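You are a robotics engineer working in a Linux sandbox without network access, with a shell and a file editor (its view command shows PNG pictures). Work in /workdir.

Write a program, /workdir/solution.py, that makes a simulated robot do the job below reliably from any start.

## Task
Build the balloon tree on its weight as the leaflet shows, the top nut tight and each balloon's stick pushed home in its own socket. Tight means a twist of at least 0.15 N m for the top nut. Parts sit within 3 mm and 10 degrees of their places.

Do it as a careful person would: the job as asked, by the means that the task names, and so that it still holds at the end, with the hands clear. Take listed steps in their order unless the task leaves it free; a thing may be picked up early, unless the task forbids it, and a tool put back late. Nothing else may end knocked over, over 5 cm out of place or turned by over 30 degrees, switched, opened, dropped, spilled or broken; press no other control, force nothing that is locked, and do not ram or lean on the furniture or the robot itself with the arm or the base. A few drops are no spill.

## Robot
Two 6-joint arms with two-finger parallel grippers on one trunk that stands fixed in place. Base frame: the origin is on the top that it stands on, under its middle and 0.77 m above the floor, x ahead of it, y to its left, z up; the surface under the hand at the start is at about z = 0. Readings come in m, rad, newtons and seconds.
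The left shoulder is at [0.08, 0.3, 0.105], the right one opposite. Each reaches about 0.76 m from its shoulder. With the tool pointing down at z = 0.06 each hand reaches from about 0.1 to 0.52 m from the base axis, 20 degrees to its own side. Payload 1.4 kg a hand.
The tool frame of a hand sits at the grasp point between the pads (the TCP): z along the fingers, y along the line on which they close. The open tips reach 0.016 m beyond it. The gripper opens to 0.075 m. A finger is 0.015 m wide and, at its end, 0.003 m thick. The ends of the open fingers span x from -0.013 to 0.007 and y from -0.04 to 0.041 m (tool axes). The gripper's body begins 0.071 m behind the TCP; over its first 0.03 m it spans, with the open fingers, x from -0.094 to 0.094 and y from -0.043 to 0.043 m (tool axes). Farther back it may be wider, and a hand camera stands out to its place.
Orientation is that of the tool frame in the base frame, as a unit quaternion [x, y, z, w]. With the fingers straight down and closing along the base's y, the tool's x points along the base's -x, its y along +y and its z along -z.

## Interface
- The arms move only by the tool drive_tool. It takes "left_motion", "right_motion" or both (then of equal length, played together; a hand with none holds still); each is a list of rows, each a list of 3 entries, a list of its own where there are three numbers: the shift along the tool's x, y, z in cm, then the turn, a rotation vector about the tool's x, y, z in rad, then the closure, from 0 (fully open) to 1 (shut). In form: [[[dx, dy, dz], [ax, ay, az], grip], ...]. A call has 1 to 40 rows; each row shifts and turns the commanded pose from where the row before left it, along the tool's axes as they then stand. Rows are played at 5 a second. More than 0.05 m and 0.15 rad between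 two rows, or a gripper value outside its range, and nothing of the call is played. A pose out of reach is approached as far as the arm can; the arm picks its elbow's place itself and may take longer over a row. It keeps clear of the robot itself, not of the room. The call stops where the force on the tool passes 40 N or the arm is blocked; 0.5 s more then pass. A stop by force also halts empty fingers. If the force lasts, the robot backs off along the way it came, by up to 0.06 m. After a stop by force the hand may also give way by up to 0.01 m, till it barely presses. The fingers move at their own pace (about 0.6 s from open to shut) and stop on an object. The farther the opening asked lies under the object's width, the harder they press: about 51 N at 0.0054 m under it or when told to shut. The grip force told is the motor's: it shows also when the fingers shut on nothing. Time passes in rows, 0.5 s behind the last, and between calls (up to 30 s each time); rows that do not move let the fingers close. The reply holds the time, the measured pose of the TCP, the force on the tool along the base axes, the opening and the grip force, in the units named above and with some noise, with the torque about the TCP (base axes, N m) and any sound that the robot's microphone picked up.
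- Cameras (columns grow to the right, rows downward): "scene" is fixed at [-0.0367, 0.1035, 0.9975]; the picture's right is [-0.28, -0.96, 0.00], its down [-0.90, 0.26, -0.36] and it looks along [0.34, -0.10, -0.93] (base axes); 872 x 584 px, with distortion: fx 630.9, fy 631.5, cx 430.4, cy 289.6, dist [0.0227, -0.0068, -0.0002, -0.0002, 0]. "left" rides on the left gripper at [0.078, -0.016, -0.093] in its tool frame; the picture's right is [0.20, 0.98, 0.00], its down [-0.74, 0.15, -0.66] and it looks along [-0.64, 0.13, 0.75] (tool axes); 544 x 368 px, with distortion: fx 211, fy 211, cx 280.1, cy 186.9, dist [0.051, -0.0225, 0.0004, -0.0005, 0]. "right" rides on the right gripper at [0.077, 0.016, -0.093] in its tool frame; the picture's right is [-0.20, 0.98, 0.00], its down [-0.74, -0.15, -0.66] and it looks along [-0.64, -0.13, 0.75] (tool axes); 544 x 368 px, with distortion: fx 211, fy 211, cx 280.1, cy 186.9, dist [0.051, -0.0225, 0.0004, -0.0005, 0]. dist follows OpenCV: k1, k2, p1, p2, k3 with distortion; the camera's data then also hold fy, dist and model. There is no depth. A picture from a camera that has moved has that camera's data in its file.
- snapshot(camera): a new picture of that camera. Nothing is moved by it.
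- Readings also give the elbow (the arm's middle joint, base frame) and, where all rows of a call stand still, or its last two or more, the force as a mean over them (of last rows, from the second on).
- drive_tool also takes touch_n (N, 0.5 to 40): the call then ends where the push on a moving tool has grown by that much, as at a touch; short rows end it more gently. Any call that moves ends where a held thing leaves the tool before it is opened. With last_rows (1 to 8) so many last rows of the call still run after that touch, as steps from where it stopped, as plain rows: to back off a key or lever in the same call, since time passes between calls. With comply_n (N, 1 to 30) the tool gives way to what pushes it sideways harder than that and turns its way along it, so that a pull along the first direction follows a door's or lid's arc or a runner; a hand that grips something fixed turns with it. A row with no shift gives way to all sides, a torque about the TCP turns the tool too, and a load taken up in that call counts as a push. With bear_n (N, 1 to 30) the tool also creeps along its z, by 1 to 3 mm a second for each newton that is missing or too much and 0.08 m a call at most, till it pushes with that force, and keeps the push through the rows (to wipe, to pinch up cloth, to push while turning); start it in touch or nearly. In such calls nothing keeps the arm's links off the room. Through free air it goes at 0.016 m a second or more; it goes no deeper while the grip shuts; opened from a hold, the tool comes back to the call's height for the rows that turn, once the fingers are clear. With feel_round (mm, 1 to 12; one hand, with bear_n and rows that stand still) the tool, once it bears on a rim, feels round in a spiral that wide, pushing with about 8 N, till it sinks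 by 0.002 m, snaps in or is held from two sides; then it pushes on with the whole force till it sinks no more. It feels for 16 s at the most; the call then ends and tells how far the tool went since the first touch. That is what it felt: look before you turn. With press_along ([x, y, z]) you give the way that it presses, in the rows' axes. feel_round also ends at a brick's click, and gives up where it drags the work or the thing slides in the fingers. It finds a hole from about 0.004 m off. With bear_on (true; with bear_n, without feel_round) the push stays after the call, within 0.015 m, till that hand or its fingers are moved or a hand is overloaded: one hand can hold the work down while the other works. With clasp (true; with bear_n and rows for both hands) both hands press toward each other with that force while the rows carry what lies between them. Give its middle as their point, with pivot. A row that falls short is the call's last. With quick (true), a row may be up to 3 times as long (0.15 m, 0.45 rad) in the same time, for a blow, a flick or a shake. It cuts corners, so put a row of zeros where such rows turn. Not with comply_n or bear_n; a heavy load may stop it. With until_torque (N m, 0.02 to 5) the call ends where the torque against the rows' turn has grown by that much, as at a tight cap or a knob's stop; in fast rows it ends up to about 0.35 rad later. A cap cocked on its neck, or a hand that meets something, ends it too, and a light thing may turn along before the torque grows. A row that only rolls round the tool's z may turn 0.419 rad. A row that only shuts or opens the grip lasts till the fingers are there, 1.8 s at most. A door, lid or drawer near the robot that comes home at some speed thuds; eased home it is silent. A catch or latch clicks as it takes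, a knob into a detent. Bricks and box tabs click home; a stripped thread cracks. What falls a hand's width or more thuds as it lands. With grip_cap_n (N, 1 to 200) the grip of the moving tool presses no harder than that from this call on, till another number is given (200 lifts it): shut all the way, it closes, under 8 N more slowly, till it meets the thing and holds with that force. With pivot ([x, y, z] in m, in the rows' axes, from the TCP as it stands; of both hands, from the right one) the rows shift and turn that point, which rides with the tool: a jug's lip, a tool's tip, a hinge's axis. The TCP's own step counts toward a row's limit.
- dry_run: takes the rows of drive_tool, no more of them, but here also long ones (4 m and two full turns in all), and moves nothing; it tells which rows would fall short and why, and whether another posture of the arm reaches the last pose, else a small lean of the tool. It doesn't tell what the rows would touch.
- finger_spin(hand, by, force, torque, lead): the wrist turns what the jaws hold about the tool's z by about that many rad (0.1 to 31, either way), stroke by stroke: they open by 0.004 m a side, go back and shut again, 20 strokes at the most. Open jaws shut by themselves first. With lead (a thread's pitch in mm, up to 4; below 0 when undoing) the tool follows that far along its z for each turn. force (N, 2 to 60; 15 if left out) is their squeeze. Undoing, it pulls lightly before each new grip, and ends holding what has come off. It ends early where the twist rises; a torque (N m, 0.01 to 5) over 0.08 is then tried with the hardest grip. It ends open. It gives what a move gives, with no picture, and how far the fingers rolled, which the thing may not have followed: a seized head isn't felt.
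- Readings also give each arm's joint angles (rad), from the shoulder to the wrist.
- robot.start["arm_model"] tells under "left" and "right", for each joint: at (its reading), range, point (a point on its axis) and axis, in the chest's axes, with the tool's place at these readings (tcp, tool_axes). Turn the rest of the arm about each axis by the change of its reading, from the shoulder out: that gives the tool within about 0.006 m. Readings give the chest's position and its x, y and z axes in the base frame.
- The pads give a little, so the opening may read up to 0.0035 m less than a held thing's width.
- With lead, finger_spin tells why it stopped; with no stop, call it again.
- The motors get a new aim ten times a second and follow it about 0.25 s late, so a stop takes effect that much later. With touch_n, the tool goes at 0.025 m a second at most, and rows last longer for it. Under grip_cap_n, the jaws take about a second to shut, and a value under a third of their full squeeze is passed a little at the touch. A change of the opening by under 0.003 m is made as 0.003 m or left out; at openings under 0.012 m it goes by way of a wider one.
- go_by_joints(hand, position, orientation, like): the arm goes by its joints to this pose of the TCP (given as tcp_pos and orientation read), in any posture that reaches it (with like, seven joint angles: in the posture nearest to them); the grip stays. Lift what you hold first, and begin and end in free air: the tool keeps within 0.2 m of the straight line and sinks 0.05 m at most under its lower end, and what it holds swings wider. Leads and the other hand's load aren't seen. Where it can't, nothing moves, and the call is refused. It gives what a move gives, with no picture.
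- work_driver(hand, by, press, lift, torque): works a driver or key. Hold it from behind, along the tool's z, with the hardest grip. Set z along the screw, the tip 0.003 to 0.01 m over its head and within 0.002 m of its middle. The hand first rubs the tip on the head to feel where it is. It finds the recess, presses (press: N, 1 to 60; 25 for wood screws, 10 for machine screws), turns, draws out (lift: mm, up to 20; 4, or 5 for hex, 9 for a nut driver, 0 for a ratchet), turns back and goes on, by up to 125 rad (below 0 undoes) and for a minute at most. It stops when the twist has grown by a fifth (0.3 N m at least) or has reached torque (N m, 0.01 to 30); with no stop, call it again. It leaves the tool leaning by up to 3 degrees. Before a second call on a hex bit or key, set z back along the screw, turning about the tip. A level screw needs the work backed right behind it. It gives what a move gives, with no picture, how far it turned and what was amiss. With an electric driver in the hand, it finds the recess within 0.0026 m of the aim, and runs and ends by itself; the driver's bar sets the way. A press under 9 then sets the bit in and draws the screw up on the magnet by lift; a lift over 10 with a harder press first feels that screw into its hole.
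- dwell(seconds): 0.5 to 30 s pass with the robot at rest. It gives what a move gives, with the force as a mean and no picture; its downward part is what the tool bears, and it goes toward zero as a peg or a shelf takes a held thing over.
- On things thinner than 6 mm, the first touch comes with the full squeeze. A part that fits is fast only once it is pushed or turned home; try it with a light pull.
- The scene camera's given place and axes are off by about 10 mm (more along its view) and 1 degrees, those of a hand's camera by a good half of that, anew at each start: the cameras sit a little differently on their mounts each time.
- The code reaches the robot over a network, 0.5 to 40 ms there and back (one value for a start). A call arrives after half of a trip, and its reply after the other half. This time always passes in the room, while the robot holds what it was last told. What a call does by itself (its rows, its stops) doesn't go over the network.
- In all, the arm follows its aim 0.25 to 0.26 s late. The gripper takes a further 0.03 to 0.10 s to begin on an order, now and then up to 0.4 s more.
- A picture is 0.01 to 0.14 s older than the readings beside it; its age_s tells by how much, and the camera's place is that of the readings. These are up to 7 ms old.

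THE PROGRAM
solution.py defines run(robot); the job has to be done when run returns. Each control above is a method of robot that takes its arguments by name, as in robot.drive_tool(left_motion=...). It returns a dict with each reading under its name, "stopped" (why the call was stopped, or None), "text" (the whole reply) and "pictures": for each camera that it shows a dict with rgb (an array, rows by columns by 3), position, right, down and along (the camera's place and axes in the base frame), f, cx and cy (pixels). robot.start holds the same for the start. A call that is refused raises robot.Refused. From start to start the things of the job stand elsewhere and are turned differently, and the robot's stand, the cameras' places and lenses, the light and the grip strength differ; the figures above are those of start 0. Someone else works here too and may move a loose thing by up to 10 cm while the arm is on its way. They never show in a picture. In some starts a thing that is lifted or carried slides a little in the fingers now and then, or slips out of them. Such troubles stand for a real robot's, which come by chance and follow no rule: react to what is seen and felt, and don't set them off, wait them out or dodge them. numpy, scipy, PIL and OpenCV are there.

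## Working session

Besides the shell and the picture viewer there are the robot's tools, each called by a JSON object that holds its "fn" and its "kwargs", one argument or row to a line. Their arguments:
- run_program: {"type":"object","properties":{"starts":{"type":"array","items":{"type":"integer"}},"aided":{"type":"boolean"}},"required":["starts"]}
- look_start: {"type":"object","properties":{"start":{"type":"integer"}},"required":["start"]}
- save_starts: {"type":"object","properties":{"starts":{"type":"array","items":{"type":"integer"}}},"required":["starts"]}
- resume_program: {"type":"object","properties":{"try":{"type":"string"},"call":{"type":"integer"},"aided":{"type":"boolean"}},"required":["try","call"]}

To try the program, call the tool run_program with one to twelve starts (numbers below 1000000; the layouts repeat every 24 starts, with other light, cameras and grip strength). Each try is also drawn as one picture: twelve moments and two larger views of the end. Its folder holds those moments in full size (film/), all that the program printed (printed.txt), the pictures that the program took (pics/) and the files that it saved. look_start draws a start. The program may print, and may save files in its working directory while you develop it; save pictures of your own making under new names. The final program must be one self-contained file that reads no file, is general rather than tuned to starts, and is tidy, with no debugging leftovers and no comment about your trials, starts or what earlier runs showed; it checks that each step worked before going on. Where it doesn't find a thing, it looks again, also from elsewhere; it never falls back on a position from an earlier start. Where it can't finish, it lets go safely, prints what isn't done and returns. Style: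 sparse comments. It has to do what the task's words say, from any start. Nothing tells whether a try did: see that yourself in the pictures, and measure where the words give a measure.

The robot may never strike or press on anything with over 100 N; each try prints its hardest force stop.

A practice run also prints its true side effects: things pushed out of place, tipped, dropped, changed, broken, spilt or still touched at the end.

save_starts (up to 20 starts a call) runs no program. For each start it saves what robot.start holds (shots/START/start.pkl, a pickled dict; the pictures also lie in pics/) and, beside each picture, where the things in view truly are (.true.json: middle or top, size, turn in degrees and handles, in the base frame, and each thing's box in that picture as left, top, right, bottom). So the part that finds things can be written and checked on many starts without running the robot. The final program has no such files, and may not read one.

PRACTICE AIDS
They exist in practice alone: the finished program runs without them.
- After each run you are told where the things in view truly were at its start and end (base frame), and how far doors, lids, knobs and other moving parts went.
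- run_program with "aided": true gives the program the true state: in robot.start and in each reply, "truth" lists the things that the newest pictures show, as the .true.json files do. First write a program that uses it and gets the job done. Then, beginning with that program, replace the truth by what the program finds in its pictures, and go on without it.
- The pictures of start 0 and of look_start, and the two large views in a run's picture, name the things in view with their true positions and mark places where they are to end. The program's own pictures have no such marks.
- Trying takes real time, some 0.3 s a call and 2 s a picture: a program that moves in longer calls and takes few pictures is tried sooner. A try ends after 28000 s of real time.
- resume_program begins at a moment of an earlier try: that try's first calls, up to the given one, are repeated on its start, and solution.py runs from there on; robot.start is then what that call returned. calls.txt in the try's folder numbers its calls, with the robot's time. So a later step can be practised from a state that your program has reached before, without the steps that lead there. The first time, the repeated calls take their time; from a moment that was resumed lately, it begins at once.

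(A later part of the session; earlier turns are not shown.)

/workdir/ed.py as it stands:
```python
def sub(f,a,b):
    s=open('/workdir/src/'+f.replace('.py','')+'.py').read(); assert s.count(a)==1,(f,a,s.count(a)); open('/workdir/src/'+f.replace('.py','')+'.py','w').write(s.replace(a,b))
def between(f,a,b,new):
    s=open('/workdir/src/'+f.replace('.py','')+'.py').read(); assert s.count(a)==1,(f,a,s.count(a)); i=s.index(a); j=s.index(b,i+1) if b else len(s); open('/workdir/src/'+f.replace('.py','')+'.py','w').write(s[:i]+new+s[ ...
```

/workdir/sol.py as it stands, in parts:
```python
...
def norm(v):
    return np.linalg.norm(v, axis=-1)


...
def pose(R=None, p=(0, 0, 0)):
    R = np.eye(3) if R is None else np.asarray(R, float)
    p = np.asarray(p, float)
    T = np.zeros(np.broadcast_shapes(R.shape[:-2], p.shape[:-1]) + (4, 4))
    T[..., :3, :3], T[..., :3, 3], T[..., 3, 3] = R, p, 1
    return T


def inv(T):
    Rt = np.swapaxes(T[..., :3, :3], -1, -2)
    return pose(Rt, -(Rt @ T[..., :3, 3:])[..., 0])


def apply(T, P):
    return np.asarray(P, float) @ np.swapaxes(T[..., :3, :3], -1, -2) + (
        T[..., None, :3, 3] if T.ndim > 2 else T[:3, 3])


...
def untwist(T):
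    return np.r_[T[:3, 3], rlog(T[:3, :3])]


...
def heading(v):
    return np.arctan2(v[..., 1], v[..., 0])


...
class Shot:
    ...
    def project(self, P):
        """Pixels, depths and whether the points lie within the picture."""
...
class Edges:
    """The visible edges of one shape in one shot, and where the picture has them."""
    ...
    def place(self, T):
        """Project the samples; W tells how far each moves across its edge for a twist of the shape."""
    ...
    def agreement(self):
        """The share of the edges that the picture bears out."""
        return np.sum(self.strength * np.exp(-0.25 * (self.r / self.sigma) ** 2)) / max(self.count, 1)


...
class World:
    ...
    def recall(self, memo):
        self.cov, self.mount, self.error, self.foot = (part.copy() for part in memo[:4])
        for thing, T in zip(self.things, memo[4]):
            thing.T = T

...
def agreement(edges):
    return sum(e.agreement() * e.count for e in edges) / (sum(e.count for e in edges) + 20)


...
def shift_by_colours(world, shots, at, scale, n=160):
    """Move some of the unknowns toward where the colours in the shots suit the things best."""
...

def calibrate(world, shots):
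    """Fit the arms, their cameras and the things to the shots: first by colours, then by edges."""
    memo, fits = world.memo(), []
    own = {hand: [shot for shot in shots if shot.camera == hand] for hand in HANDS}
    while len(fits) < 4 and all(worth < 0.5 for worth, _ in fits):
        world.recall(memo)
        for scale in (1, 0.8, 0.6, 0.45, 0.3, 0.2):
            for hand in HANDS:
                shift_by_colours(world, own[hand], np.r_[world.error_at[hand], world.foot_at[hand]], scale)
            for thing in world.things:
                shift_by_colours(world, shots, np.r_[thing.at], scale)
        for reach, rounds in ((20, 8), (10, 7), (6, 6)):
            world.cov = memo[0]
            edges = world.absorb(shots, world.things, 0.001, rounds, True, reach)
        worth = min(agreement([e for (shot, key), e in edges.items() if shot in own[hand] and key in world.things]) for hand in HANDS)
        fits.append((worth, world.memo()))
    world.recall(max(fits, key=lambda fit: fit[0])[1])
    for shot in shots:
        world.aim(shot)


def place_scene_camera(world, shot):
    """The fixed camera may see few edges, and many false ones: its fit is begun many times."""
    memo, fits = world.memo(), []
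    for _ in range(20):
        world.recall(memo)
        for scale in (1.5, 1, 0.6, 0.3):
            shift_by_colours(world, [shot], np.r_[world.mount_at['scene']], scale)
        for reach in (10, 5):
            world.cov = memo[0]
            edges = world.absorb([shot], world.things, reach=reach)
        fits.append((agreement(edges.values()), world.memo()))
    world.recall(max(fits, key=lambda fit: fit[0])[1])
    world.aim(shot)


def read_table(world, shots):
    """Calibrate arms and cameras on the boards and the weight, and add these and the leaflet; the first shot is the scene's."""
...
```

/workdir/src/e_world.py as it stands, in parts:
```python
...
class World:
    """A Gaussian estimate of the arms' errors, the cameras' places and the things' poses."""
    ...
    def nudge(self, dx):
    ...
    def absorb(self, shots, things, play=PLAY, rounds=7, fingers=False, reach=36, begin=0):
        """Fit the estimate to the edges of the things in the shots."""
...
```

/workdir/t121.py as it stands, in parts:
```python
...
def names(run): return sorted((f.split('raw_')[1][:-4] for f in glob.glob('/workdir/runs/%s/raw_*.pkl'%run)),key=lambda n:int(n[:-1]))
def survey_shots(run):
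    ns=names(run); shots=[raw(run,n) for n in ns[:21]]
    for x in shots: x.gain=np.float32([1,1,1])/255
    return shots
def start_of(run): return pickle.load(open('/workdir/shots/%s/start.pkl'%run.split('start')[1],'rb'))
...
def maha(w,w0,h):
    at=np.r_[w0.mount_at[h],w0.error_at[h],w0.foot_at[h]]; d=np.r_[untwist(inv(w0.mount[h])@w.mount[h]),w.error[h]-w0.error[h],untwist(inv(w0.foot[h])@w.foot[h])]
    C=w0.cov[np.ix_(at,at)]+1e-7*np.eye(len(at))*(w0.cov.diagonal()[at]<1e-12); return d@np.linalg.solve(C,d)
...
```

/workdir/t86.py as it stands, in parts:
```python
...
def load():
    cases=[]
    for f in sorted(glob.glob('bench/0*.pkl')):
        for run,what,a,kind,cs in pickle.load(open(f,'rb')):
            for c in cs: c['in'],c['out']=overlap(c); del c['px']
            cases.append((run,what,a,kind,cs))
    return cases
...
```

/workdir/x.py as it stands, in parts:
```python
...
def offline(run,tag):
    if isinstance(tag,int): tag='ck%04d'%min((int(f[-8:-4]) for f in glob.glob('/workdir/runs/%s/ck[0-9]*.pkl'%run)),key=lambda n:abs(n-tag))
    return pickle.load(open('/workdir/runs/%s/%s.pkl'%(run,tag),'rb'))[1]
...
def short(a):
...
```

```bash
cd /workdir && export OMP_NUM_THREADS=1 OPENBLAS_NUM_THREADS=1 && python - <<'E'
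from ed import *
sub('f_find','''def calibrate(world, shots):
    """Fit the arms, their cameras and the things to the shots: first by colours, then by edges."""
    memo, fits = world.memo(), []
    own = {hand: [shot for shot in shots if shot.camera == hand] for hand in HANDS}
''','''def place_hand_camera(world, shots):
    """Fit a hand's camera to its fingers, which stay dark in all shots while what lies behind them changes."""
    shot, at = shots[0], world.mount_at[shots[0].camera]
    light = np.log(np.mean([s.rgb for s in shots], (0, 3)) + 10)
    P, outward = [], []
    for T in shot.fingers:
        e = Edges(shot, FINGER, T, [body for body in shot.bodies if body[1] is not T])
        e.place(T)
        P += list(apply(inv(shot.C) @ T, FINGER.P[e.i[e.rim]]))
        outward += list(e.normal[e.rim])
    best = np.zeros((1, 6))
    for scale, blur in ((1.5, 3), (0.5, 3), (0.25, 2), (0.12, 1), (0.06, 1)):
        d = np.resize(best, (4000, 6)) + scale * RNG.normal(size=(4000, 6)) * np.sqrt(world.cov.diagonal()[at])
        uv = shot.project(apply(shot.C @ inv(pose(Rotation.from_rotvec(d[:, 3:]).as_matrix(), d[:, :3])), P))[0]
        soft = ndimage.gaussian_filter(light, blur)
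        beyond, within = (ndimage.map_coordinates(soft, (uv + k * np.array(outward)).T[::-1], order=1, mode='nearest') for k in (blur, -blur))
        best = d[np.argsort((within - beyond).mean(0))[:40]]
    begin = np.zeros(len(world.cov))
    begin[at] = best[0]
    world.absorb(shots, [], fingers=True, reach=2, begin=begin)


def calibrate(world, shots):
    """Fit the arms, their cameras and the things to the shots: first by colours, then by edges."""
    own = {hand: [shot for shot in shots if shot.camera == hand] for hand in HANDS}
    for hand in HANDS:
        place_hand_camera(world, own[hand])
    memo, fits = world.memo(), []
''')
sub('f_find','''            edges = world.absorb(shots, world.things, 0.001, rounds, True, reach)
        worth = min(agreement([e for (shot, key), e in edges.items() if shot in own[hand] and key in world.things]) for hand in HANDS)
''','''            edges = world.absorb(shots, world.things, 0.001, rounds, reach=reach)
        worth = min(agreement([e for (shot, _), e in edges.items() if shot in own[hand]]) for hand in HANDS)
''')
E
cat > t126.py <<'E'
from t121 import *
runs=[os.path.basename(d) for d in sorted(glob.glob('runs/04[2489]_*'))][int(sys.argv[1])::2]
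for run in runs:
    w0=World(start_of(run)); shots=survey_shots(run); s=run[-3:]; job=offline(run,0)
    for h in HANDS:
        own=[x for x in shots if x.camera==h]; ms=[]; t0=time.process_time()
        for k in range(3):
            w=World(start_of(run))
            for x in own: x.slack=np.zeros(12); w.aim(x)
            place_hand_camera(w,own); ms.append(untwist(inv(w0.mount[h])@w.mount[h])*1e3)
        dt=(time.process_time()-t0)/3
        d=untwist(inv(job.world.mount[h])@w.mount[h])*1e3
        ed=w.absorb(own,[],rounds=1,fingers=True,reach=2)
        f=[agreement([e for (x,key),e in ed.items() if key==j]) for j in (0,1)]
        s+=' | %s f%.2f %.2f spread %.1f vs run %s'%(h[0],*f,np.ptp(ms,axis=0)[:3].max(),str(d[:3].round(1)).ljust(19))
    print(s,'%.1fs'%dt,flush=True)
E
python -c "import dev"; (python t126.py 0 > o0.txt & python t126.py 1 > o1.txt; wait); sort o0.txt o1.txt
```

```text
100 | l f0.57 0.38 spread 0.0 vs run [-0.2  0.   0.1]    | r f0.42 0.56 spread 0.0 vs run [ 0.3 -0.2  0.2]    0.4s
101 | l f0.71 0.60 spread 0.0 vs run [-1.  -0.   0.1]    | r f0.60 0.69 spread 0.0 vs run [ 0.1 -0.   0.1]    0.4s
102 | l f0.74 0.62 spread 0.0 vs run [-0.5  0.   0. ]    | r f0.62 0.80 spread 0.0 vs run [ 0.1 -0.1  0.3]    0.5s
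103 | l f0.67 0.59 spread 0.0 vs run [-0.8 -0.1  0.2]    | r f0.63 0.71 spread 0.0 vs run [0.9 0.1 0.2]       0.4s
104 | l f0.53 0.39 spread 0.0 vs run [-0.8  0.2  0.1]    | r f0.38 0.52 spread 0.0 vs run [0.1 0.  0.1]       0.4s
105 | l f0.61 0.51 spread 0.0 vs run [-0.8 -0.   0.2]    | r f0.55 0.69 spread 0.0 vs run [ 0.6 -0.2  0.3]    0.4s
106 | l f0.32 0.27 spread 0.0 vs run [-0.5 -0.5  0.2]    | r f0.51 0.67 spread 0.0 vs run [ 0.3 -0.   0.2]    0.4s
107 | l f0.59 0.50 spread 0.0 vs run [-0.5 -0.   0.1]    | r f0.62 0.70 spread 0.0 vs run [ 0.3 -0.1  0.1]    0.4s
108 | l f0.67 0.60 spread 0.0 vs run [ 2.6 -0.2  5.2]    | r f0.56 0.70 spread 0.0 vs run [-0.2  0.1 -0.1]    0.4s
109 | l f0.77 0.63 spread 0.0 vs run [-0.8 -0.   0.1]    | r f0.66 0.75 spread 0.0 vs run [-0.  -0.1  0.2]    0.4s
210 | l f0.60 0.54 spread 0.0 vs run [-0.5 -0.2  0.1]    | r f0.47 0.61 spread 0.0 vs run [-0.  -0.   0.2]    0.4s
211 | l f0.55 0.44 spread 0.0 vs run [-1.3 -0.1  0.1]    | r f0.52 0.64 spread 0.0 vs run [ 0.2 -0.2  0.2]    0.4s
212 | l f0.72 0.57 spread 0.0 vs run [-0.8 -0.1  0.1]    | r f0.61 0.64 spread 0.0 vs run [ 0.  -0.   0.1]    0.4s
213 | l f0.72 0.63 spread 0.0 vs run [-0.3  0.  -0. ]    | r f0.64 0.71 spread 0.0 vs run [ 0.7 -0.4  0.2]    0.4s
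214 | l f0.70 0.56 spread 0.0 vs run [-1.2 -0.2  0.2]    | r f0.57 0.69 spread 0.0 vs run [ 0.7 -0.1  0.3]    0.4s
215 | l f0.69 0.52 spread 0.1 vs run [-1.1  0.   0.3]    | r f0.52 0.68 spread 0.0 vs run [ 0.5 -0.2  0.3]    0.4s
216 | l f0.49 0.37 spread 0.0 vs run [-0.9  0.1  0.1]    | r f0.45 0.61 spread 0.0 vs run [ 0.6 -0.3  0.1]    0.4s
217 | l f0.59 0.46 spread 0.0 vs run [-0.3 -0.1  0.1]    | r f0.54 0.66 spread 0.0 vs run [ 0.2 -0.1  0.1]    0.4s
218 | l f0.76 0.54 spread 0.0 vs run [-0.5 -0.1  0.2]    | r f0.59 0.71 spread 0.0 vs run [ 0.7 -0.3  0.2]    0.4s
219 | l f0.62 0.57 spread 0.0 vs run [-0.1 -0.1  0. ]    | r f0.59 0.65 spread 0.0 vs run [ 0.5 -0.3  0.1]    0.4s
220 | l f0.79 0.65 spread 0.0 vs run [-0.9 -0.2  0.1]    | r f0.55 0.70 spread 0.0 vs run [-0.1 -0.1  0.1]    0.4s
221 | l f0.51 0.41 spread 0.0 vs run [-1.1  0.   0.4]    | r f0.48 0.58 spread 0.0 vs run [ 0.7 -0.2  0.1]    0.4s
222 | l f0.72 0.53 spread 0.0 vs run [-0.8 -0.2  0.1]    | r f0.60 0.75 spread 0.0 vs run [ 0.5 -0.3  0.2]    0.4s
223 | l f0.64 0.53 spread 0.0 vs run [-0.2 -0.1  0. ]    | r f0.53 0.70 spread 0.0 vs run [ 1.9 -0.1  0.4]    0.4s
224 | l f0.79 0.58 spread 0.0 vs run [-1.4 -0.   0.3]    | r f0.59 0.73 spread 0.0 vs run [ 1.1 -0.3  0.4]    0.4s
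225 | l f0.63 0.55 spread 0.0 vs run [-1.3  0.   0.1]    | r f0.50 0.61 spread 0.0 vs run [0.2 0.1 0. ]       0.4s
226 | l f0.65 0.48 spread 0.0 vs run [-0.9 -0.4  0.3]    | r f0.55 0.74 spread 0.0 vs run [-0.1 -0.2  0.1]    0.4s
227 | l f0.73 0.63 spread 0.0 vs run [-0.5 -0.1  0.1]    | r f0.58 0.76 spread 0.0 vs run [0.6 0.  0.2]       0.4s
228 | l f0.57 0.47 spread 0.1 vs run [-0.8 -0.1  0.2]    | r f0.54 0.64 spread 0.0 vs run [ 0.8 -0.2  0.2]    0.4s
229 | l f0.67 0.59 spread 0.0 vs run [-1.  -0.   0.3]    | r f0.64 0.64 spread 0.0 vs run [-4.6  0.6 -9.4]    0.4s
t48 | l f0.66 0.59 spread 0.0 vs run [-0.9  0.   0.1]    | r f0.58 0.70 spread 0.0 vs run [-0.2 -0.1  0.2]    0.4s
t49 | l f0.64 0.50 spread 0.0 vs run [-0.6 -0.1  0.2]    | r f0.64 0.77 spread 0.0 vs run [-0.  -0.1  0.1]    0.4s
t50 | l f0.58 0.54 spread 0.0 vs run [-0.4 -0.2  0.1]    | r f0.51 0.59 spread 0.0 vs run [ 0.6 -0.2  0.2]    0.4s
t54 | l f0.75 0.57 spread 0.0 vs run [-0.2 -0.2  0.1]    | r f0.62 0.75 spread 0.0 vs run [ 0.2 -0.   0.1]    0.4s
t58 | l f0.75 0.60 spread 0.0 vs run [-1.2 -0.4  0.3]    | r f0.67 0.77 spread 0.0 vs run [0.5 0.  0.1]       0.4s
t59 | l f0.69 0.61 spread 0.0 vs run [-0.6 -0.1  0.1]    | r f0.56 0.74 spread 0.0 vs run [0.  0.1 0.2]       0.4s
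t60 | l f0.67 0.55 spread 0.0 vs run [-0.7 -0.2  0.2]    | r f0.62 0.75 spread 0.0 vs run [0.1 0.  0.2]       0.4s
t61 | l f0.63 0.47 spread 0.0 vs run [-0.8 -0.1  0.2]    | r f0.45 0.59 spread 0.0 vs run [ 0.1 -0.1  0.1]    0.4s
t62 | l f0.74 0.62 spread 0.0 vs run [-0.6  0.1  0.1]    | r f0.65 0.77 spread 0.0 vs run [ 0.4 -0.4  0.2]    0.4s
t63 | l f0.74 0.60 spread 0.0 vs run [-0.8  0.   0.1]    | r f0.61 0.76 spread 0.0 vs run [ 0.7 -0.   0.3]    0.4s
t64 | l f0.62 0.47 spread 0.0 vs run [-0.7 -0.1  0.2]    | r f0.43 0.59 spread 0.0 vs run [0.5 0.  0.3]       0.4s
t65 | l f0.76 0.61 spread 0.0 vs run [-0.8 -0.2  0.2]    | r f0.65 0.75 spread 0.0 vs run [ 0.6 -0.4  0.2]    0.4s
```

```bash
cd /workdir && export OMP_NUM_THREADS=1 OPENBLAS_NUM_THREADS=1 && cat > t127.py <<'E'
from t121 import *
runs=[os.path.basename(d) for d in sorted(glob.glob('runs/04[2489]_*'))][int(sys.argv[1])::2]
def ag(w,shots):
    ed=w.absorb(shots[1:],w.things[:3],rounds=1,fingers=True,reach=2)
    return [agreement([e for (x,key),e in ed.items() if x.camera==h and key in w.things]) for h in HANDS]
for run in runs:
    w0=World(start_of(run)); job=offline(run,0); w=World(start_of(run)); shots=survey_shots(run); t0=time.process_time()
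    read_table(w,shots); dt=time.process_time()-t0
    d=[norm((w.things[k].T-job.world.things[k].T)[:3,3])*1e3 for k in range(3)]
    M=[maha(w,w0,h) for h in HANDS]; M0=[maha(job.world,w0,h) for h in HANDS]
    new=ag(w,shots)
    for x in shots: x.gain=job.gains[x.camera]
    job.world.things=job.world.things[:4]
    old=ag(job.world,shots)
    print(run[-3:],'old %.2f %.2f new %.2f %.2f'%(*old,*new),'M %3.0f %3.0f -> %3.0f %3.0f'%(*M0,*M),'moved %.1f %.1f %.1f'%tuple(d),'%.0fs'%dt,flush=True)
E
(python t127.py 0 > o0.txt & python t127.py 1 > o1.txt; wait); sort o0.txt o1.txt
```

```text
100 old 0.54 0.62 new 0.54 0.62 M  38  36 ->  25  19 moved 1.4 1.2 1.3 6s
101 old 0.65 0.66 new 0.65 0.66 M  24  49 ->  18  22 moved 3.1 1.7 2.3 6s
102 old 0.68 0.64 new 0.68 0.64 M  41  43 ->  16  21 moved 3.5 1.9 1.8 6s
103 old 0.64 0.64 new 0.65 0.64 M  24  35 ->   8  25 moved 0.4 1.0 0.7 6s
104 old 0.64 0.58 new 0.64 0.59 M  39  23 ->  24  15 moved 2.1 3.1 2.7 6s
105 old 0.62 0.66 new 0.62 0.66 M  15  37 ->  11  28 moved 1.1 1.8 1.5 6s
106 old 0.46 0.69 new 0.46 0.69 M  66  51 ->  38  18 moved 2.4 2.6 1.6 13s
107 old 0.56 0.70 new 0.56 0.70 M  20  34 ->  11  16 moved 3.1 3.0 3.0 6s
108 old 0.48 0.60 new 0.55 0.62 M  80  69 ->  24  32 moved 3.5 4.3 4.0 5s
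109 old 0.63 0.69 new 0.62 0.70 M  22  48 ->  15  16 moved 3.9 3.1 3.6 6s
210 old 0.71 0.66 new 0.71 0.66 M  19  28 ->   8  18 moved 1.5 3.5 2.3 6s
211 old 0.60 0.69 new 0.60 0.70 M  26  32 ->  18  13 moved 1.1 0.8 0.9 6s
212 old 0.60 0.64 new 0.60 0.64 M  31  21 ->  21  14 moved 0.7 1.1 0.9 5s
213 old 0.65 0.66 new 0.65 0.66 M  36  22 ->  22  19 moved 2.1 3.6 2.7 5s
214 old 0.62 0.65 new 0.64 0.68 M  38  51 ->  16  13 moved 1.5 2.2 1.7 5s
215 old 0.61 0.67 new 0.61 0.67 M  23  32 ->  15  19 moved 1.9 1.9 1.9 5s
216 old 0.60 0.67 new 0.61 0.67 M  23  29 ->  11  18 moved 0.2 1.6 1.0 5s
217 old 0.55 0.68 new 0.56 0.68 M  45  19 ->  18  13 moved 3.8 3.5 3.6 6s
218 old 0.60 0.67 new 0.60 0.67 M  36  26 ->  13  16 moved 1.8 2.1 2.0 6s
219 old 0.54 0.68 new 0.54 0.68 M  33  29 ->  24  23 moved 2.0 2.2 2.1 5s
220 old 0.70 0.63 new 0.70 0.62 M  31  32 ->  24  18 moved 3.0 3.0 3.0 5s
221 old 0.61 0.69 new 0.61 0.68 M  23  27 ->  15  18 moved 3.6 3.0 3.2 6s
222 old 0.57 0.71 new 0.58 0.73 M  47  40 ->  23  17 moved 2.3 1.3 0.4 5s
223 old 0.64 0.70 new 0.64 0.70 M  22  54 ->  14  26 moved 0.7 1.4 1.0 5s
224 old 0.60 0.63 new 0.60 0.63 M  41  44 ->  36  31 moved 4.1 4.2 4.2 5s
225 old 0.68 0.61 new 0.67 0.62 M  30  54 ->  16  37 moved 2.7 1.9 1.5 5s
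226 old 0.48 0.65 new 0.48 0.65 M  65  36 ->  45  18 moved 1.2 1.6 0.4 6s
227 old 0.68 0.66 new 0.68 0.67 M  30  25 ->  12   9 moved 0.9 2.3 1.6 5s
228 old 0.68 0.66 new 0.69 0.67 M  44  41 ->  17  20 moved 2.7 3.7 3.2 5s
229 old 0.63 0.53 new 0.63 0.66 M  29 115 ->  20  35 moved 4.4 3.8 4.4 5s
t48 old 0.54 0.58 new 0.54 0.59 M  20  30 ->  11  17 moved 2.9 1.5 2.0 6s
t49 old 0.64 0.71 new 0.64 0.72 M  40  23 ->  18  13 moved 3.0 2.9 2.2 6s
t50 old 0.61 0.65 new 0.61 0.65 M  27  58 ->  10  11 moved 3.7 3.4 2.5 6s
t54 old 0.63 0.61 new 0.63 0.62 M  47  56 ->  36  44 moved 2.5 2.9 2.7 6s
t58 old 0.54 0.70 new 0.53 0.70 M  59  20 ->  45  13 moved 2.1 2.3 2.2 6s
t59 old 0.60 0.63 new 0.60 0.64 M  18  39 ->  12  13 moved 3.7 2.8 3.0 6s
t60 old 0.40 0.62 new 0.42 0.44 M  43  36 ->  20  28 moved 6.7 1.7 13.4 14s
t61 old 0.50 0.62 new 0.50 0.63 M  57  61 ->  36  36 moved 5.0 2.1 3.6 6s
t62 old 0.56 0.63 new 0.56 0.63 M  19  36 ->   9  13 moved 3.1 1.7 1.9 6s
t63 old 0.64 0.56 new 0.64 0.56 M  12  40 ->  10  35 moved 5.5 3.8 4.6 6s
t64 old 0.59 0.69 new 0.59 0.69 M  50  20 ->  38  15 moved 4.2 2.3 3.2 6s
t65 old 0.68 0.64 new 0.69 0.65 M  30  56 ->  17  38 moved 0.4 1.6 0.8 6s
```

```bash
cd /workdir && export OMP_NUM_THREADS=1 OPENBLAS_NUM_THREADS=1 && head -30 runs/042_start60/log.txt | cut -c1-220; python - <<'E'
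from t121 import *
run='042_start60'; print(names(run)[:48])
for k in range(3):
    w=World(start_of(run)); w0=World(start_of(run)); shots=survey_shots(run); read_table(w,shots)
    ed=w.absorb(shots[1:],w.things[:3],rounds=1,fingers=True,reach=2)
    print(short(w.things[2].T),np.degrees(heading(w.things[2].T[:3,0])))
    for t in w.things[:3]: print(t.kind,' '.join('%.2f'%agreement([e for (y,key),e in ed.items() if y is x and key is t]) for x in shots[1:]))
E
cat shots/60/pics/000_scene.true.json | python -c "
import json,sys
for t in json.load(sys.stdin): 
  if 'weight' in t['name']: print(t)" | cut -c1-300
```

```text
survey  #0 t0
  gather (. . . . . . .) -> purple[274 133  33]/t99/1.63 purple[344 283   5]/t1/1.56 teal[175 350   4]/t83/1.58 teal[415 208   5]/t1/1.49 pink[344 175   5]/t2/1.56 pink[272 319   5]/t2/1.50 star[416 318   3]/t2/1.55 bow[
== ck #90 t174 cpu 17 wall 191
stand_weight  #91 t174
  best_stand  -> [251 -14   0] yaw -1 from [251 -14   0] yaw -1, [0.69 0.6  0.91 0.67 0.91 0.91 0.75 0.75 0.63 0.91 0.89 0.82 0.91] #91 t174 cpu15
== ck #92 t190 cpu 32 wall 264
examine bow #93 t190
  look #98 r+r: weight 238/0.44
  gather (. . .) {'bow': 1} False -> bow[ 233 -277   18]/t0/1.50 missing {} #99 t200 
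  look #99 r+r: bow 161/0.56 weight 238/0.45
== ck #100 t202 cpu 34 wall 279
examine sleeve #101 t202
  look #105 r+r: weight 151/0.45
  gather (. . .) {'sleeve': 1} False -> sleeve[ 347 -278   30]/t0/1.24 missing {} #106 t212 
  look #106 r+r: sleeve 161/0.53 weight 150/0.45
== ck #107 t214 cpu 35 wall 293
examine sleeve #108 t214
  look #112 r+r: weight 52/0.34
  gather (. . .) {'sleeve': 1} False -> sleeve[426 -17  12]/t0/1.31 missing {} #113 t222 
  look #113 r+r: sleeve 161/0.53 weight 52/0.36
== ck #114 t224 cpu 36 wall 304
choose (<lower sleeve> <bow>) (bow sleeve sleeve) ((False 0 14) (False 0.001 40)) -> (<lower sleeve> sleeve right body/a-35/z4 [ 347 -278   30] None) #115 t224 
take right sleeve body/a-35/z4 [ 347 -278   30] 200 #115 t224
    look #118 r: sleeve 51/0.55 weight 60/0.37
    look #120 r: sleeve 50/0.59 weight 51/0.38
  grip right sleeve body/a-35/z4 [0 0 0] (right) 200 -> gap20.5 F[ 3 -4  0] #124 t239 
look #127 r: sleeve 42/0.57 weight 98/0.47
load sleeve moved [ 1.1  0.1 -1.1  0.9 -2.1  1.2] gap20.5 F[ 0 -1 -4]
fetched block 0/0.00 board 74/0.70
== ck #128 t243 cpu 38 wall 319
['3s', '5l', '7l', '9l', '11l', '13l', '15l', '17l', '19l', '21l', '23l', '26r', '28r', '30r', '32r', '34r', '36r', '38r', '40r', '42r', '44r', '46s', '48l', '50l', '52l', '54l', '56l', '58l', '60l', '62l', '64l', '66l', '69r', '71r', '73r', '75r', '77r', '79r', '81r', '83r', '85r', '87r', '89s', '91s', '93s', '96r', '98r', '99s']
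[272 -20   0] -24.405115584755052
block 0.54 0.68 0.44 0.61 0.64 0.46 0.62 0.47 0.58 0.58 0.00 0.53 0.00 0.00 0.60 0.00 0.54 0.50 0.55 0.39
board 0.36 0.65 0.00 0.00 0.71 0.00 0.37 0.48 0.49 0.55 0.62 0.68 0.64 0.58 0.60 0.38 0.63 0.62 0.66 0.54
weight 0.07 0.12 0.06 0.00 0.11 0.00 0.07 0.00 0.07 0.15 0.06 0.09 0.03 0.00 0.11 0.00 0.10 0.01 0.12 0.06
[263 -19   0] -13.585278203017213
block 0.54 0.68 0.44 0.60 0.64 0.46 0.61 0.47 0.58 0.58 0.00 0.54 0.00 0.00 0.60 0.00 0.54 0.52 0.56 0.39
board 0.37 0.65 0.00 0.00 0.71 0.00 0.38 0.47 0.49 0.54 0.62 0.70 0.63 0.56 0.59 0.36 0.63 0.62 0.66 0.54
weight 0.09 0.10 0.07 0.00 0.10 0.00 0.04 0.00 0.10 0.15 0.13 0.14 0.06 0.00 0.13 0.00 0.15 0.00 0.19 0.14
[311 -28   0] -0.9210772588684528
block 0.53 0.68 0.44 0.61 0.64 0.46 0.61 0.48 0.59 0.57 0.00 0.53 0.00 0.00 0.60 0.00 0.53 0.50 0.56 0.39
board 0.35 0.70 0.00 0.00 0.71 0.00 0.39 0.50 0.51 0.60 0.62 0.70 0.65 0.60 0.61 0.40 0.63 0.62 0.65 0.54
weight 0.71 0.63 0.49 0.00 0.48 0.00 0.34 0.00 0.58 0.39 0.04 0.05 0.04 0.00 0.04 0.00 0.03 0.03 0.05 0.02Traceback (most recent call last):
  File "<string>", line 4, in <module>
    if 'weight' in t['name']: print(t)
                   ~^^^^^^^^
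TypeError: string indices must be integers, not 'str'
```

```bash
cd /workdir && export OMP_NUM_THREADS=1 OPENBLAS_NUM_THREADS=1 && cat > t128.py <<'E'
from t121 import *
runs=[os.path.basename(d) for d in sorted(glob.glob('runs/04[2489]_*')) if 'start60' not in d][int(sys.argv[1])::2]
ref={l[:3]:[float(v) for v in l.split()[5:7]] for f in ('o0.txt','o1.txt') for l in open(f)}
rng=np.random.default_rng(int(sys.argv[1])+int(sys.argv[2]))
def ag(w,shots):
    ed=w.absorb(shots[1:],w.things[:3],rounds=1,fingers=True,reach=2)
    return [agreement([e for (x,key),e in ed.items() if x.camera==h and key in w.things]) for h in HANDS]+[agreement(w.absorb(shots[:1],w.things[:3],rounds=1,reach=2).values())]
for run in runs:
    w0=World(start_of(run)); w=World(start_of(run)); shots=survey_shots(run); t0=time.process_time()
    w.nudge(0.9*rng.multivariate_normal(np.zeros(len(w.cov)),w.cov))
    read_table(w,shots); dt=time.process_time()-t0
    new=ag(w,shots); r=ref[run[-3:]]
    print(run[-3:],'%.2f %.2f ref %.2f %.2f scene %.2f'%(*new[:2],*r,new[2]),'%.0fs'%dt,'BAD'*bool(min(np.subtract(new[:2],r))<-.03),flush=True)
E
(python t128.py 0 0 > s1.txt & python t128.py 1 0 > s2.txt; wait); sort s1.txt s2.txt | awk '{printf "%s; ", $0} END {print ""}'
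```

```text
100 0.53 0.61 ref 0.54 0.62 scene 0.66 6s ; 101 0.65 0.66 ref 0.65 0.66 scene 0.66 6s ; 102 0.67 0.64 ref 0.68 0.64 scene 0.74 6s ; 103 0.65 0.64 ref 0.65 0.64 scene 0.72 6s ; 104 0.65 0.58 ref 0.64 0.59 scene 0.77 6s ; 105 0.62 0.66 ref 0.62 0.66 scene 0.63 6s ; 106 0.47 0.70 ref 0.46 0.69 scene 0.78 13s ; 107 0.56 0.71 ref 0.56 0.70 scene 0.57 6s ; 108 0.56 0.62 ref 0.55 0.62 scene 0.67 6s ; 109 0.62 0.71 ref 0.62 0.70 scene 0.79 6s ; 210 0.71 0.66 ref 0.71 0.66 scene 0.80 6s ; 211 0.60 0.70 ref 0.60 0.70 scene 0.76 6s ; 212 0.60 0.64 ref 0.60 0.64 scene 0.73 6s ; 213 0.65 0.66 ref 0.65 0.66 scene 0.74 6s ; 214 0.64 0.69 ref 0.64 0.68 scene 0.59 6s ; 215 0.61 0.67 ref 0.61 0.67 scene 0.47 6s ; 216 0.61 0.67 ref 0.61 0.67 scene 0.70 6s ; 217 0.55 0.69 ref 0.56 0.68 scene 0.46 6s ; 218 0.60 0.67 ref 0.60 0.67 scene 0.80 6s ; 219 0.54 0.68 ref 0.54 0.68 scene 0.65 6s ; 220 0.70 0.63 ref 0.70 0.62 scene 0.75 6s ; 221 0.61 0.68 ref 0.61 0.68 scene 0.75 7s ; 222 0.58 0.73 ref 0.58 0.73 scene 0.78 6s ; 223 0.64 0.70 ref 0.64 0.70 scene 0.75 5s ; 224 0.60 0.63 ref 0.60 0.63 scene 0.74 6s ; 225 0.67 0.61 ref 0.67 0.62 scene 0.64 5s ; 226 0.48 0.65 ref 0.48 0.65 scene 0.21 6s ; 227 0.68 0.66 ref 0.68 0.67 scene 0.68 6s ; 228 0.69 0.67 ref 0.69 0.67 scene 0.72 6s ; 229 0.63 0.66 ref 0.63 0.66 scene 0.78 6s ; t48 0.54 0.59 ref 0.54 0.59 scene 0.80 6s ; t49 0.64 0.71 ref 0.64 0.72 scene 0.75 6s ; t50 0.61 0.65 ref 0.61 0.65 scene 0.73 6s ; t54 0.63 0.62 ref 0.63 0.62 scene 0.78 6s ; t58 0.54 0.70 ref 0.53 0.70 scene 0.78 6s ; t59 0.59 0.63 ref 0.60 0.64 scene 0.73 6s ; t61 0.50 0.63 ref 0.50 0.63 scene 0.75 6s ; t62 0.57 0.64 ref 0.56 0.63 scene 0.78 6s ; t63 0.64 0.55 ref 0.64 0.56 scene 0.67 6s ; t64 0.60 0.70 ref 0.59 0.69 scene 0.83 6s ; t65 0.68 0.65 ref 0.69 0.65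 scene 0.76 6s ; 
```

```bash
cd /workdir && export OMP_NUM_THREADS=1 OPENBLAS_NUM_THREADS=1 && cat > t129.py <<'E'
from t121 import *
import sol
f=sol.agreement; log=[]
def psc(world,shot):
    memo=world.memo(); out=[]
    for _ in range(40):
        world.recall(memo)
        for scale in (1.5, 1, 0.6, 0.3): shift_by_colours(world, [shot], np.r_[world.mount_at['scene']], scale)
        for reach in (10, 5):
            world.cov = memo[0]; edges = world.absorb([shot], world.things, reach=reach)
        out.append((agreement(edges.values()),untwist(inv(memo[1]['scene'])@world.mount['scene'])*1e3))
    a=np.array([o[0] for o in out]); print('best %.2f hits %d of 40, next %.2f'%(a.max(),(a>a.max()-.04).sum(),a[a<=a.max()-.04].max(initial=0)),out[a.argmax()][1].round()); raise StopIteration
sol.place_scene_camera=psc
runs=[os.path.basename(d) for d in sorted(glob.glob('runs/04[2489]_*')) if 'start60' not in d][int(sys.argv[1])::2]
for run in runs:
    print(run[-3:],end=' ')
    try: read_table(World(start_of(run)),survey_shots(run))
    except StopIteration: pass
E
(python t129.py 0 > s1.txt & python t129.py 1 > s2.txt; wait); sort -k5 -n s1.txt s2.txt | head -24
```

```text
226 best 0.34 hits 7 of 40, next 0.25 [ -9.   6. -11.  -2.  13.   3.]
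215 best 0.46 hits 27 of 40, next 0.42 [-13.  -4.   9.   2.   1.  -6.]
107 best 0.54 hits 33 of 40, next 0.27 [  2.  -5.   5.   4.   6. -16.]
225 best 0.64 hits 37 of 40, next 0.58 [ 1.  2.  5. 16.  4. -8.]
102 best 0.75 hits 39 of 40, next 0.60 [ -6.  -5.  -8. -11.  -3.  -8.]
105 best 0.64 hits 39 of 40, next 0.11 [  4.   3.   8.  23. -24. -10.]
100 best 0.65 hits 40 of 40, next 0.00 [ -4.  -8. -13.   1.  -2.   7.]
101 best 0.66 hits 40 of 40, next 0.00 [ 6. -5.  8.  4. -7.  4.]
103 best 0.72 hits 40 of 40, next 0.00 [  6.  -4. -15.   8.   4.  11.]
104 best 0.75 hits 40 of 40, next 0.00 [ -1.   3.  -8.  19. -13.   5.]
106 best 0.78 hits 40 of 40, next 0.00 [  2.  -2. -16.   3.  -9.  -1.]
108 best 0.67 hits 40 of 40, next 0.00 [-6. -9.  0.  2.  3. -9.]
109 best 0.78 hits 40 of 40, next 0.00 [-4.  1. 20.  3. 11. -2.]
210 best 0.80 hits 40 of 40, next 0.00 [  4.  -2. -20.  -6.  -7.  -2.]
211 best 0.73 hits 40 of 40, next 0.00 [ -0. -11.   9.   8. -18.   4.]
212 best 0.71 hits 40 of 40, next 0.00 [ 2. -4.  0. -6.  0. -6.]
213 best 0.73 hits 40 of 40, next 0.00 [  8.  -2.  16.  -2. -11.   9.]
214 best 0.59 hits 40 of 40, next 0.00 [-10.   2.  16.  -9.  -9. -25.]
216 best 0.68 hits 40 of 40, next 0.00 [ -0.   7. -14. -12.  -0. -12.]
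217 best 0.46 hits 40 of 40, next 0.00 [ -2. -10.   8.   3.   6.   5.]
218 best 0.80 hits 40 of 40, next 0.00 [ 4. -5. -0. 11. 11. 25.]
219 best 0.65 hits 40 of 40, next 0.00 [  1.  -5.   1. -10.  -7.   4.]
220 best 0.75 hits 40 of 40, next 0.00 [ -5.   1. -13. -20. -28.   3.]
221 best 0.75 hits 40 of 40, next 0.00 [ -5.  -0. -16.  14.   1.   0.]
```

```bash
cd /workdir && python - <<'E'
from ed import *
sub('f_find','''    for _ in range(20):
        world.recall(memo)
        for scale in (1.5''','''    for _ in range(50):
        world.recall(memo)
        for scale in (1.5''')
E
grep -n "stops so far\|drive_tool" runs/049_start229/log.txt | head -3 | cut -c1-200; grep -v "stops so far" runs/049_start229/log.txt | cut -c1-200 | sed -n '/== ck (trouble) #424/,$p' | head -120
```

```text
118:      #317 drive_tool: stopped in row 3 (right hand): the force on the tool passed its limit at 40 N (the readings are from after the stop); the commanded pose is now the measured one | stops so f
119:      #318 drive_tool: None | stops so far: 1, the hardest at 40 N
120:      #319 drive_tool: None | stops so far: 1, the hardest at 40 N
== ck (trouble) #424 t708
recover  #424 t708
  relax moved right [0.    0.021] #426 t710
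    look #429 s+l+r: weight 631/0.29 bow 139/0.15! board 190/0.04!
  locate weight -> False [287  14   0] #429 t710 
  set_down right #429 t710
== ck #435 t721 cpu 112 wall 739
look #436 s: weight 256/0.06! bow 39/0.03! board 129/0.04!
== ck (trouble) #437 t723
recover  #437 t723
    look #442 s+l+r: weight 440/0.14! bow 93/0.08! board 248/0.06!
    look #442 s+l+r: weight 508/0.73 board 234/0.05!
  locate weight -> True [263 -25   0] #442 t724 
== ck #443 t726 cpu 113 wall 745
look #444 s: weight 249/0.77 board 129/0.03!
locate board -> True [ 315 -208    0] #447 t726 
inspect <bow> #447 t726
  look #452 r+r: bow 173/0.35 weight 595/0.20
== ck #453 t742 cpu 115 wall 756
stand_weight  #454 t742
  best_stand  -> [280  20   0] yaw -45 from [263 -25   0] yaw -42, [0.59 0.61 0.91 0.74 0.91 0.91 0.91 0.76 0.91 0.88 0.9  0.8  0.91] #454 t742 cpu12
  take left weight rod/a36/z70 [263 -25   0] #455 t758
      look #458 l: weight 311/0.56
      look #460 l: weight 302/0.56
      look #462 l: weight 302/0.53
    grip left weight rod/a36/z70 [0 0 0] (left) 200 -> gap9.7 F[ 0 -2  3] #465 t772 
  look #472 l+s: weight 444/0.64
== ck #473 t781 cpu 128 wall 788
examine sleeve #474 t781
  look #478 r+r: 
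  gather (. . .) {'sleeve': 1} False -> sleeve[ 424 -411   18]/t2/0.89 missing {} #479 t789 
  look #483 r+r: 
  gather (. . . . .) {'sleeve': 1} False -> sleeve[ 426 -409   18]/t3/1.04 missing {} #484 t796 
  look #484 r+r+r+r: sleeve 288/0.38
== ck #485 t799 cpu 132 wall 806
choose (<lower sleeve>) (sleeve sleeve) ((False 0 14) (False 0.001 40)) -> (<lower sleeve> sleeve right body/a36/z4 [ 425 -409   19] None) #486 t799 
take right sleeve body/a36/z4 [ 425 -409   19] 200 #486 t799
    look #489 r: sleeve 69/0.37
    look #491 r: sleeve 73/0.36
  grip right sleeve body/a36/z4 [0 0 0] (right) 200 -> gap20.8 F[ 6  0 -1] #495 t810 
look #498 r: sleeve 62/0.39
load sleeve moved [-1.9  1.1  1.9 -2.6  3.7  0.3] gap20.8 F[-1  0 -5]
fetched block 0/0.00 board 0/0.00
== ck #499 t814 cpu 133 wall 816
choose (<lower sleeve>) (sleeve) ((False 0 14) (False 0.001 40)) -> (<lower sleeve> sleeve right held/a36/z0 None None) #499 t814 
put right <lower sleeve> #499 t814
  look #507 l+l+r: sleeve 124/0.26 weight 613/0.40
  look #507 l+l+r: sleeve 133/0.25 weight 612/0.40
  look #507 l+l+r: sleeve 128/0.26 weight 613/0.40
  look #507 l+l+r: sleeve 140/0.24 weight 611/0.40
  load sleeve moved [ 0.1  0.1 -0.1 -0.3  0.5  0. ] gap20.7 F[0 0 1]
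    look #512 l+r: sleeve 94/0.33 weight 318/0.14!
    !! the weight is not where it was (in line_up) #512 t844
== ck (trouble) #513 t845
recover  #513 t845
  locate weight -> False [277  14   0] #518 t846 
== ck #519 t848 cpu 138 wall 846
choose (<lower sleeve>) (sleeve) ((False 0 14) (False 0.001 40)) -> (<lower sleeve> sleeve right held/a37/z0 None None) #519 t848 
put right <lower sleeve> #519 t848
  look #526 l+l+r: sleeve 144/0.26 weight 690/0.41
  look #526 l+l+r: sleeve 159/0.25 weight 690/0.41
  look #526 l+l+r: sleeve 162/0.24 weight 690/0.41
  look #526 l+l+r: sleeve 150/0.21 weight 691/0.41
  load sleeve moved [-1.7  0.6  1.9  1.4  9.  -4.2] gap20.7 F[3 3 2]
    look #531 l+r: sleeve 105/0.21 weight 518/0.37
  line_up right <lower sleeve> [0 0 0] (left right) -> rel[ 0.5  0.  95.6 -0.   0.3  0. ] gap20.7 F[1 2 2] #531 t872 
    feel_in True 0.5,0.0,3.0 0.6,-0.1,0.6 0.5,0.2,-1.9 0.4,0.4,-4.2 0.5,0.4,-5.9 1.2,0.9,-9.7 gap20.7 F[-2  0  4] #536 t876
    feel_in False 1.2,0.9,1.9 1.5,1.0,2.5 0.5,1.7,2.4 0.4,1.7,2.3 0.5,1.3,2.2 0.4,0.9,3.2 0.5,0.7,2.5 0.5,1.4,1.2 0.2,1.9,1.7 0.2,1.9,1.8 0.4,1.6,1.9 0.3,1.6,2.2 0.3,1.5,2.3 0.3,1.5,3.4 0.3,1.5,3.4 0.
  slide_home right <lower sleeve> [0 0 0] (left right) -> False rel[ 1.3  0.6 82.6  0.6  1.7  0.4] gap20.7 F[-3  0  4] #558 t892 
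  look #566 l+l+l+r: sleeve 140/0.29 weight 701/0.45
  look #566 l+l+l+r: sleeve 133/0.31 weight 700/0.44
  look #566 l+l+l+r: sleeve 132/0.32 weight 700/0.44
  look #566 l+l+l+r: sleeve 159/0.29 weight 700/0.45
  load sleeve moved [ 1.8 -0.5 -0.2 -1.9 -3.4 -0.4] gap20.7 F[-1  1 -4]
    look #573 l+r: sleeve 69/0.24 weight 392/0.42
  line_up right <lower sleeve> [0 0 0] (left right) -> rel[-0.3 -0.  96.5 -0.7 -0.9  0.8] gap20.7 F[ 1 -1 -1] #573 t915 
    feel_in True -0.1,-0.2,3.9 -0.3,0.3,3.7 0.2,-0.3,-0.5 0.1,0.2,-0.8 0.3,0.3,-3.5 0.4,0.2,-6.6 gap20.7 F[-3 -3 -1] #578 t919
    feel_in True 0.4,0.2,5.0 0.7,0.1,0.5 0.7,0.3,-1.8 0.7,0.6,-4.4 0.9,0.5,-6.0 0.8,1.3,-9.1 gap20.7 F[-4 -3 -1] #583 t923
    sink right <lower sleeve> [0 0 0] 0.0746 3 -> True rel[ 1.7  1.2 72.4  0.2 -0.1 -0.2] gap20.7 F[6 5 2] #584 t924 
    sink right <lower sleeve> [0 0 0] 0 3 -> False rel[ 4.2 -2.5  3.9 -0.2 -1.3 -0.4] gap20.7 F[ 1 -2  5] #591 t946 
  slide_home right <lower sleeve> [0 0 0] (left right) -> False rel[ 4.2 -2.5  3.9 -0.2 -1.3 -0.4] gap20.7 F[ 1 -2  5] #591 t946 
  look #599 l+l+l+r: sleeve 186/0.15! weight 1065/0.06! bow 190/0.13!
  look #599 l+l+l+r: sleeve 176/0.25 weight 1067/0.06! bow 198/0.12!
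  look #599 l+l+l+r: sleeve 178/0.26 weight 1068/0.06! bow 195/0.13!
  load sleeve moved [-2.   0.1 -3.3  0.2  6.5  0.5] gap20.7 F[  0   0 -13]
  !! the weight is not where it was (in put) #599 t967
== ck (trouble) #600 t971
recover  #600 t971
    look #605 s+l+r: weight 745/0.12! bow 160/0.11!
  locate weight -> True [261 -19   0] #605 t973 
== ck #606 t975 cpu 152 wall 966
choose (<lower sleeve>) (sleeve) ((False 0 14) (False 0.001 40)) -> (<lower sleeve> sleeve right held/a48/z0 None None) #606 t975 
put right <lower sleeve> #606 t975
  look #612 l+l+r: sleeve 95/0.29 weight 692/0.11! bow 74/0.11! board 144/0.16!
  look #612 l+l+r: sleeve 98/0.34 weight 692/0.11! bow 74/0.10! board 143/0.15!
  look #612 l+l+r: sleeve 98/0.35 weight 692/0.11! bow 73/0.10! board 143/0.15!
  load sleeve moved [ 0.1  0.2  0.7  0.7  3.2 -2.9] gap20.7 F[ 1 -1  4]
  !! the weight is not where it was (in put) #612 t989
== ck (trouble) #613 t992
recover  #613 t992
    look #618 s+l+r: weight 520/0.11! board 148/0.13!
    look #618 s+l+r: weight 523/0.25 board 146/0.12!
    look #623 s+l+r: weight 249/0.11! bow 39/0.13! board 105/0.13!
    look #623 s+l+r: weight 242/0.62 board 102/0.13!
  locate weight -> True [275 -37   0] #623 t1002 
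== ck #624 t1004 cpu 157 wall 999
choose (<lower sleeve>) (sleeve) ((False 0 14) (False 0.001 40)) -> (<lower sleeve> sleeve right held/a51/z0 None None) #624 t1004 
put right <lower sleeve> #624 t1004
  look #630 l+l+r: sleeve 127/0.26 weight 744/0.22 board 215/0.12!
  look #630 l+l+r: sleeve 127/0.26 weight 743/0.22 board 215/0.12!
  look #630 l+l+r: sleeve 129/0.30 weight 739/0.22 board 215/0.12!
  look #630 l+l+r: sleeve 131/0.31 weight 740/0.22 board 215/0.12!
  load sleeve moved [-0.  -0.1 -0.4  0.1  1.1  1.2] gap20.7 F[ 0 -1  2]
    look #638 l+r: sleeve 65/0.28 weight 433/0.13! board 132/0.10!
    !! the weight is not where it was (in line_up) #638 t1028
== ck (trouble) #639 t1030
recover  #639 t1030
    look #644 s+l+r: weight 538/0.21 board 231/0.13!
  locate weight -> False [275 -37   0] #644 t1032 
== ck #645 t1033 cpu 162 wall 1035
```

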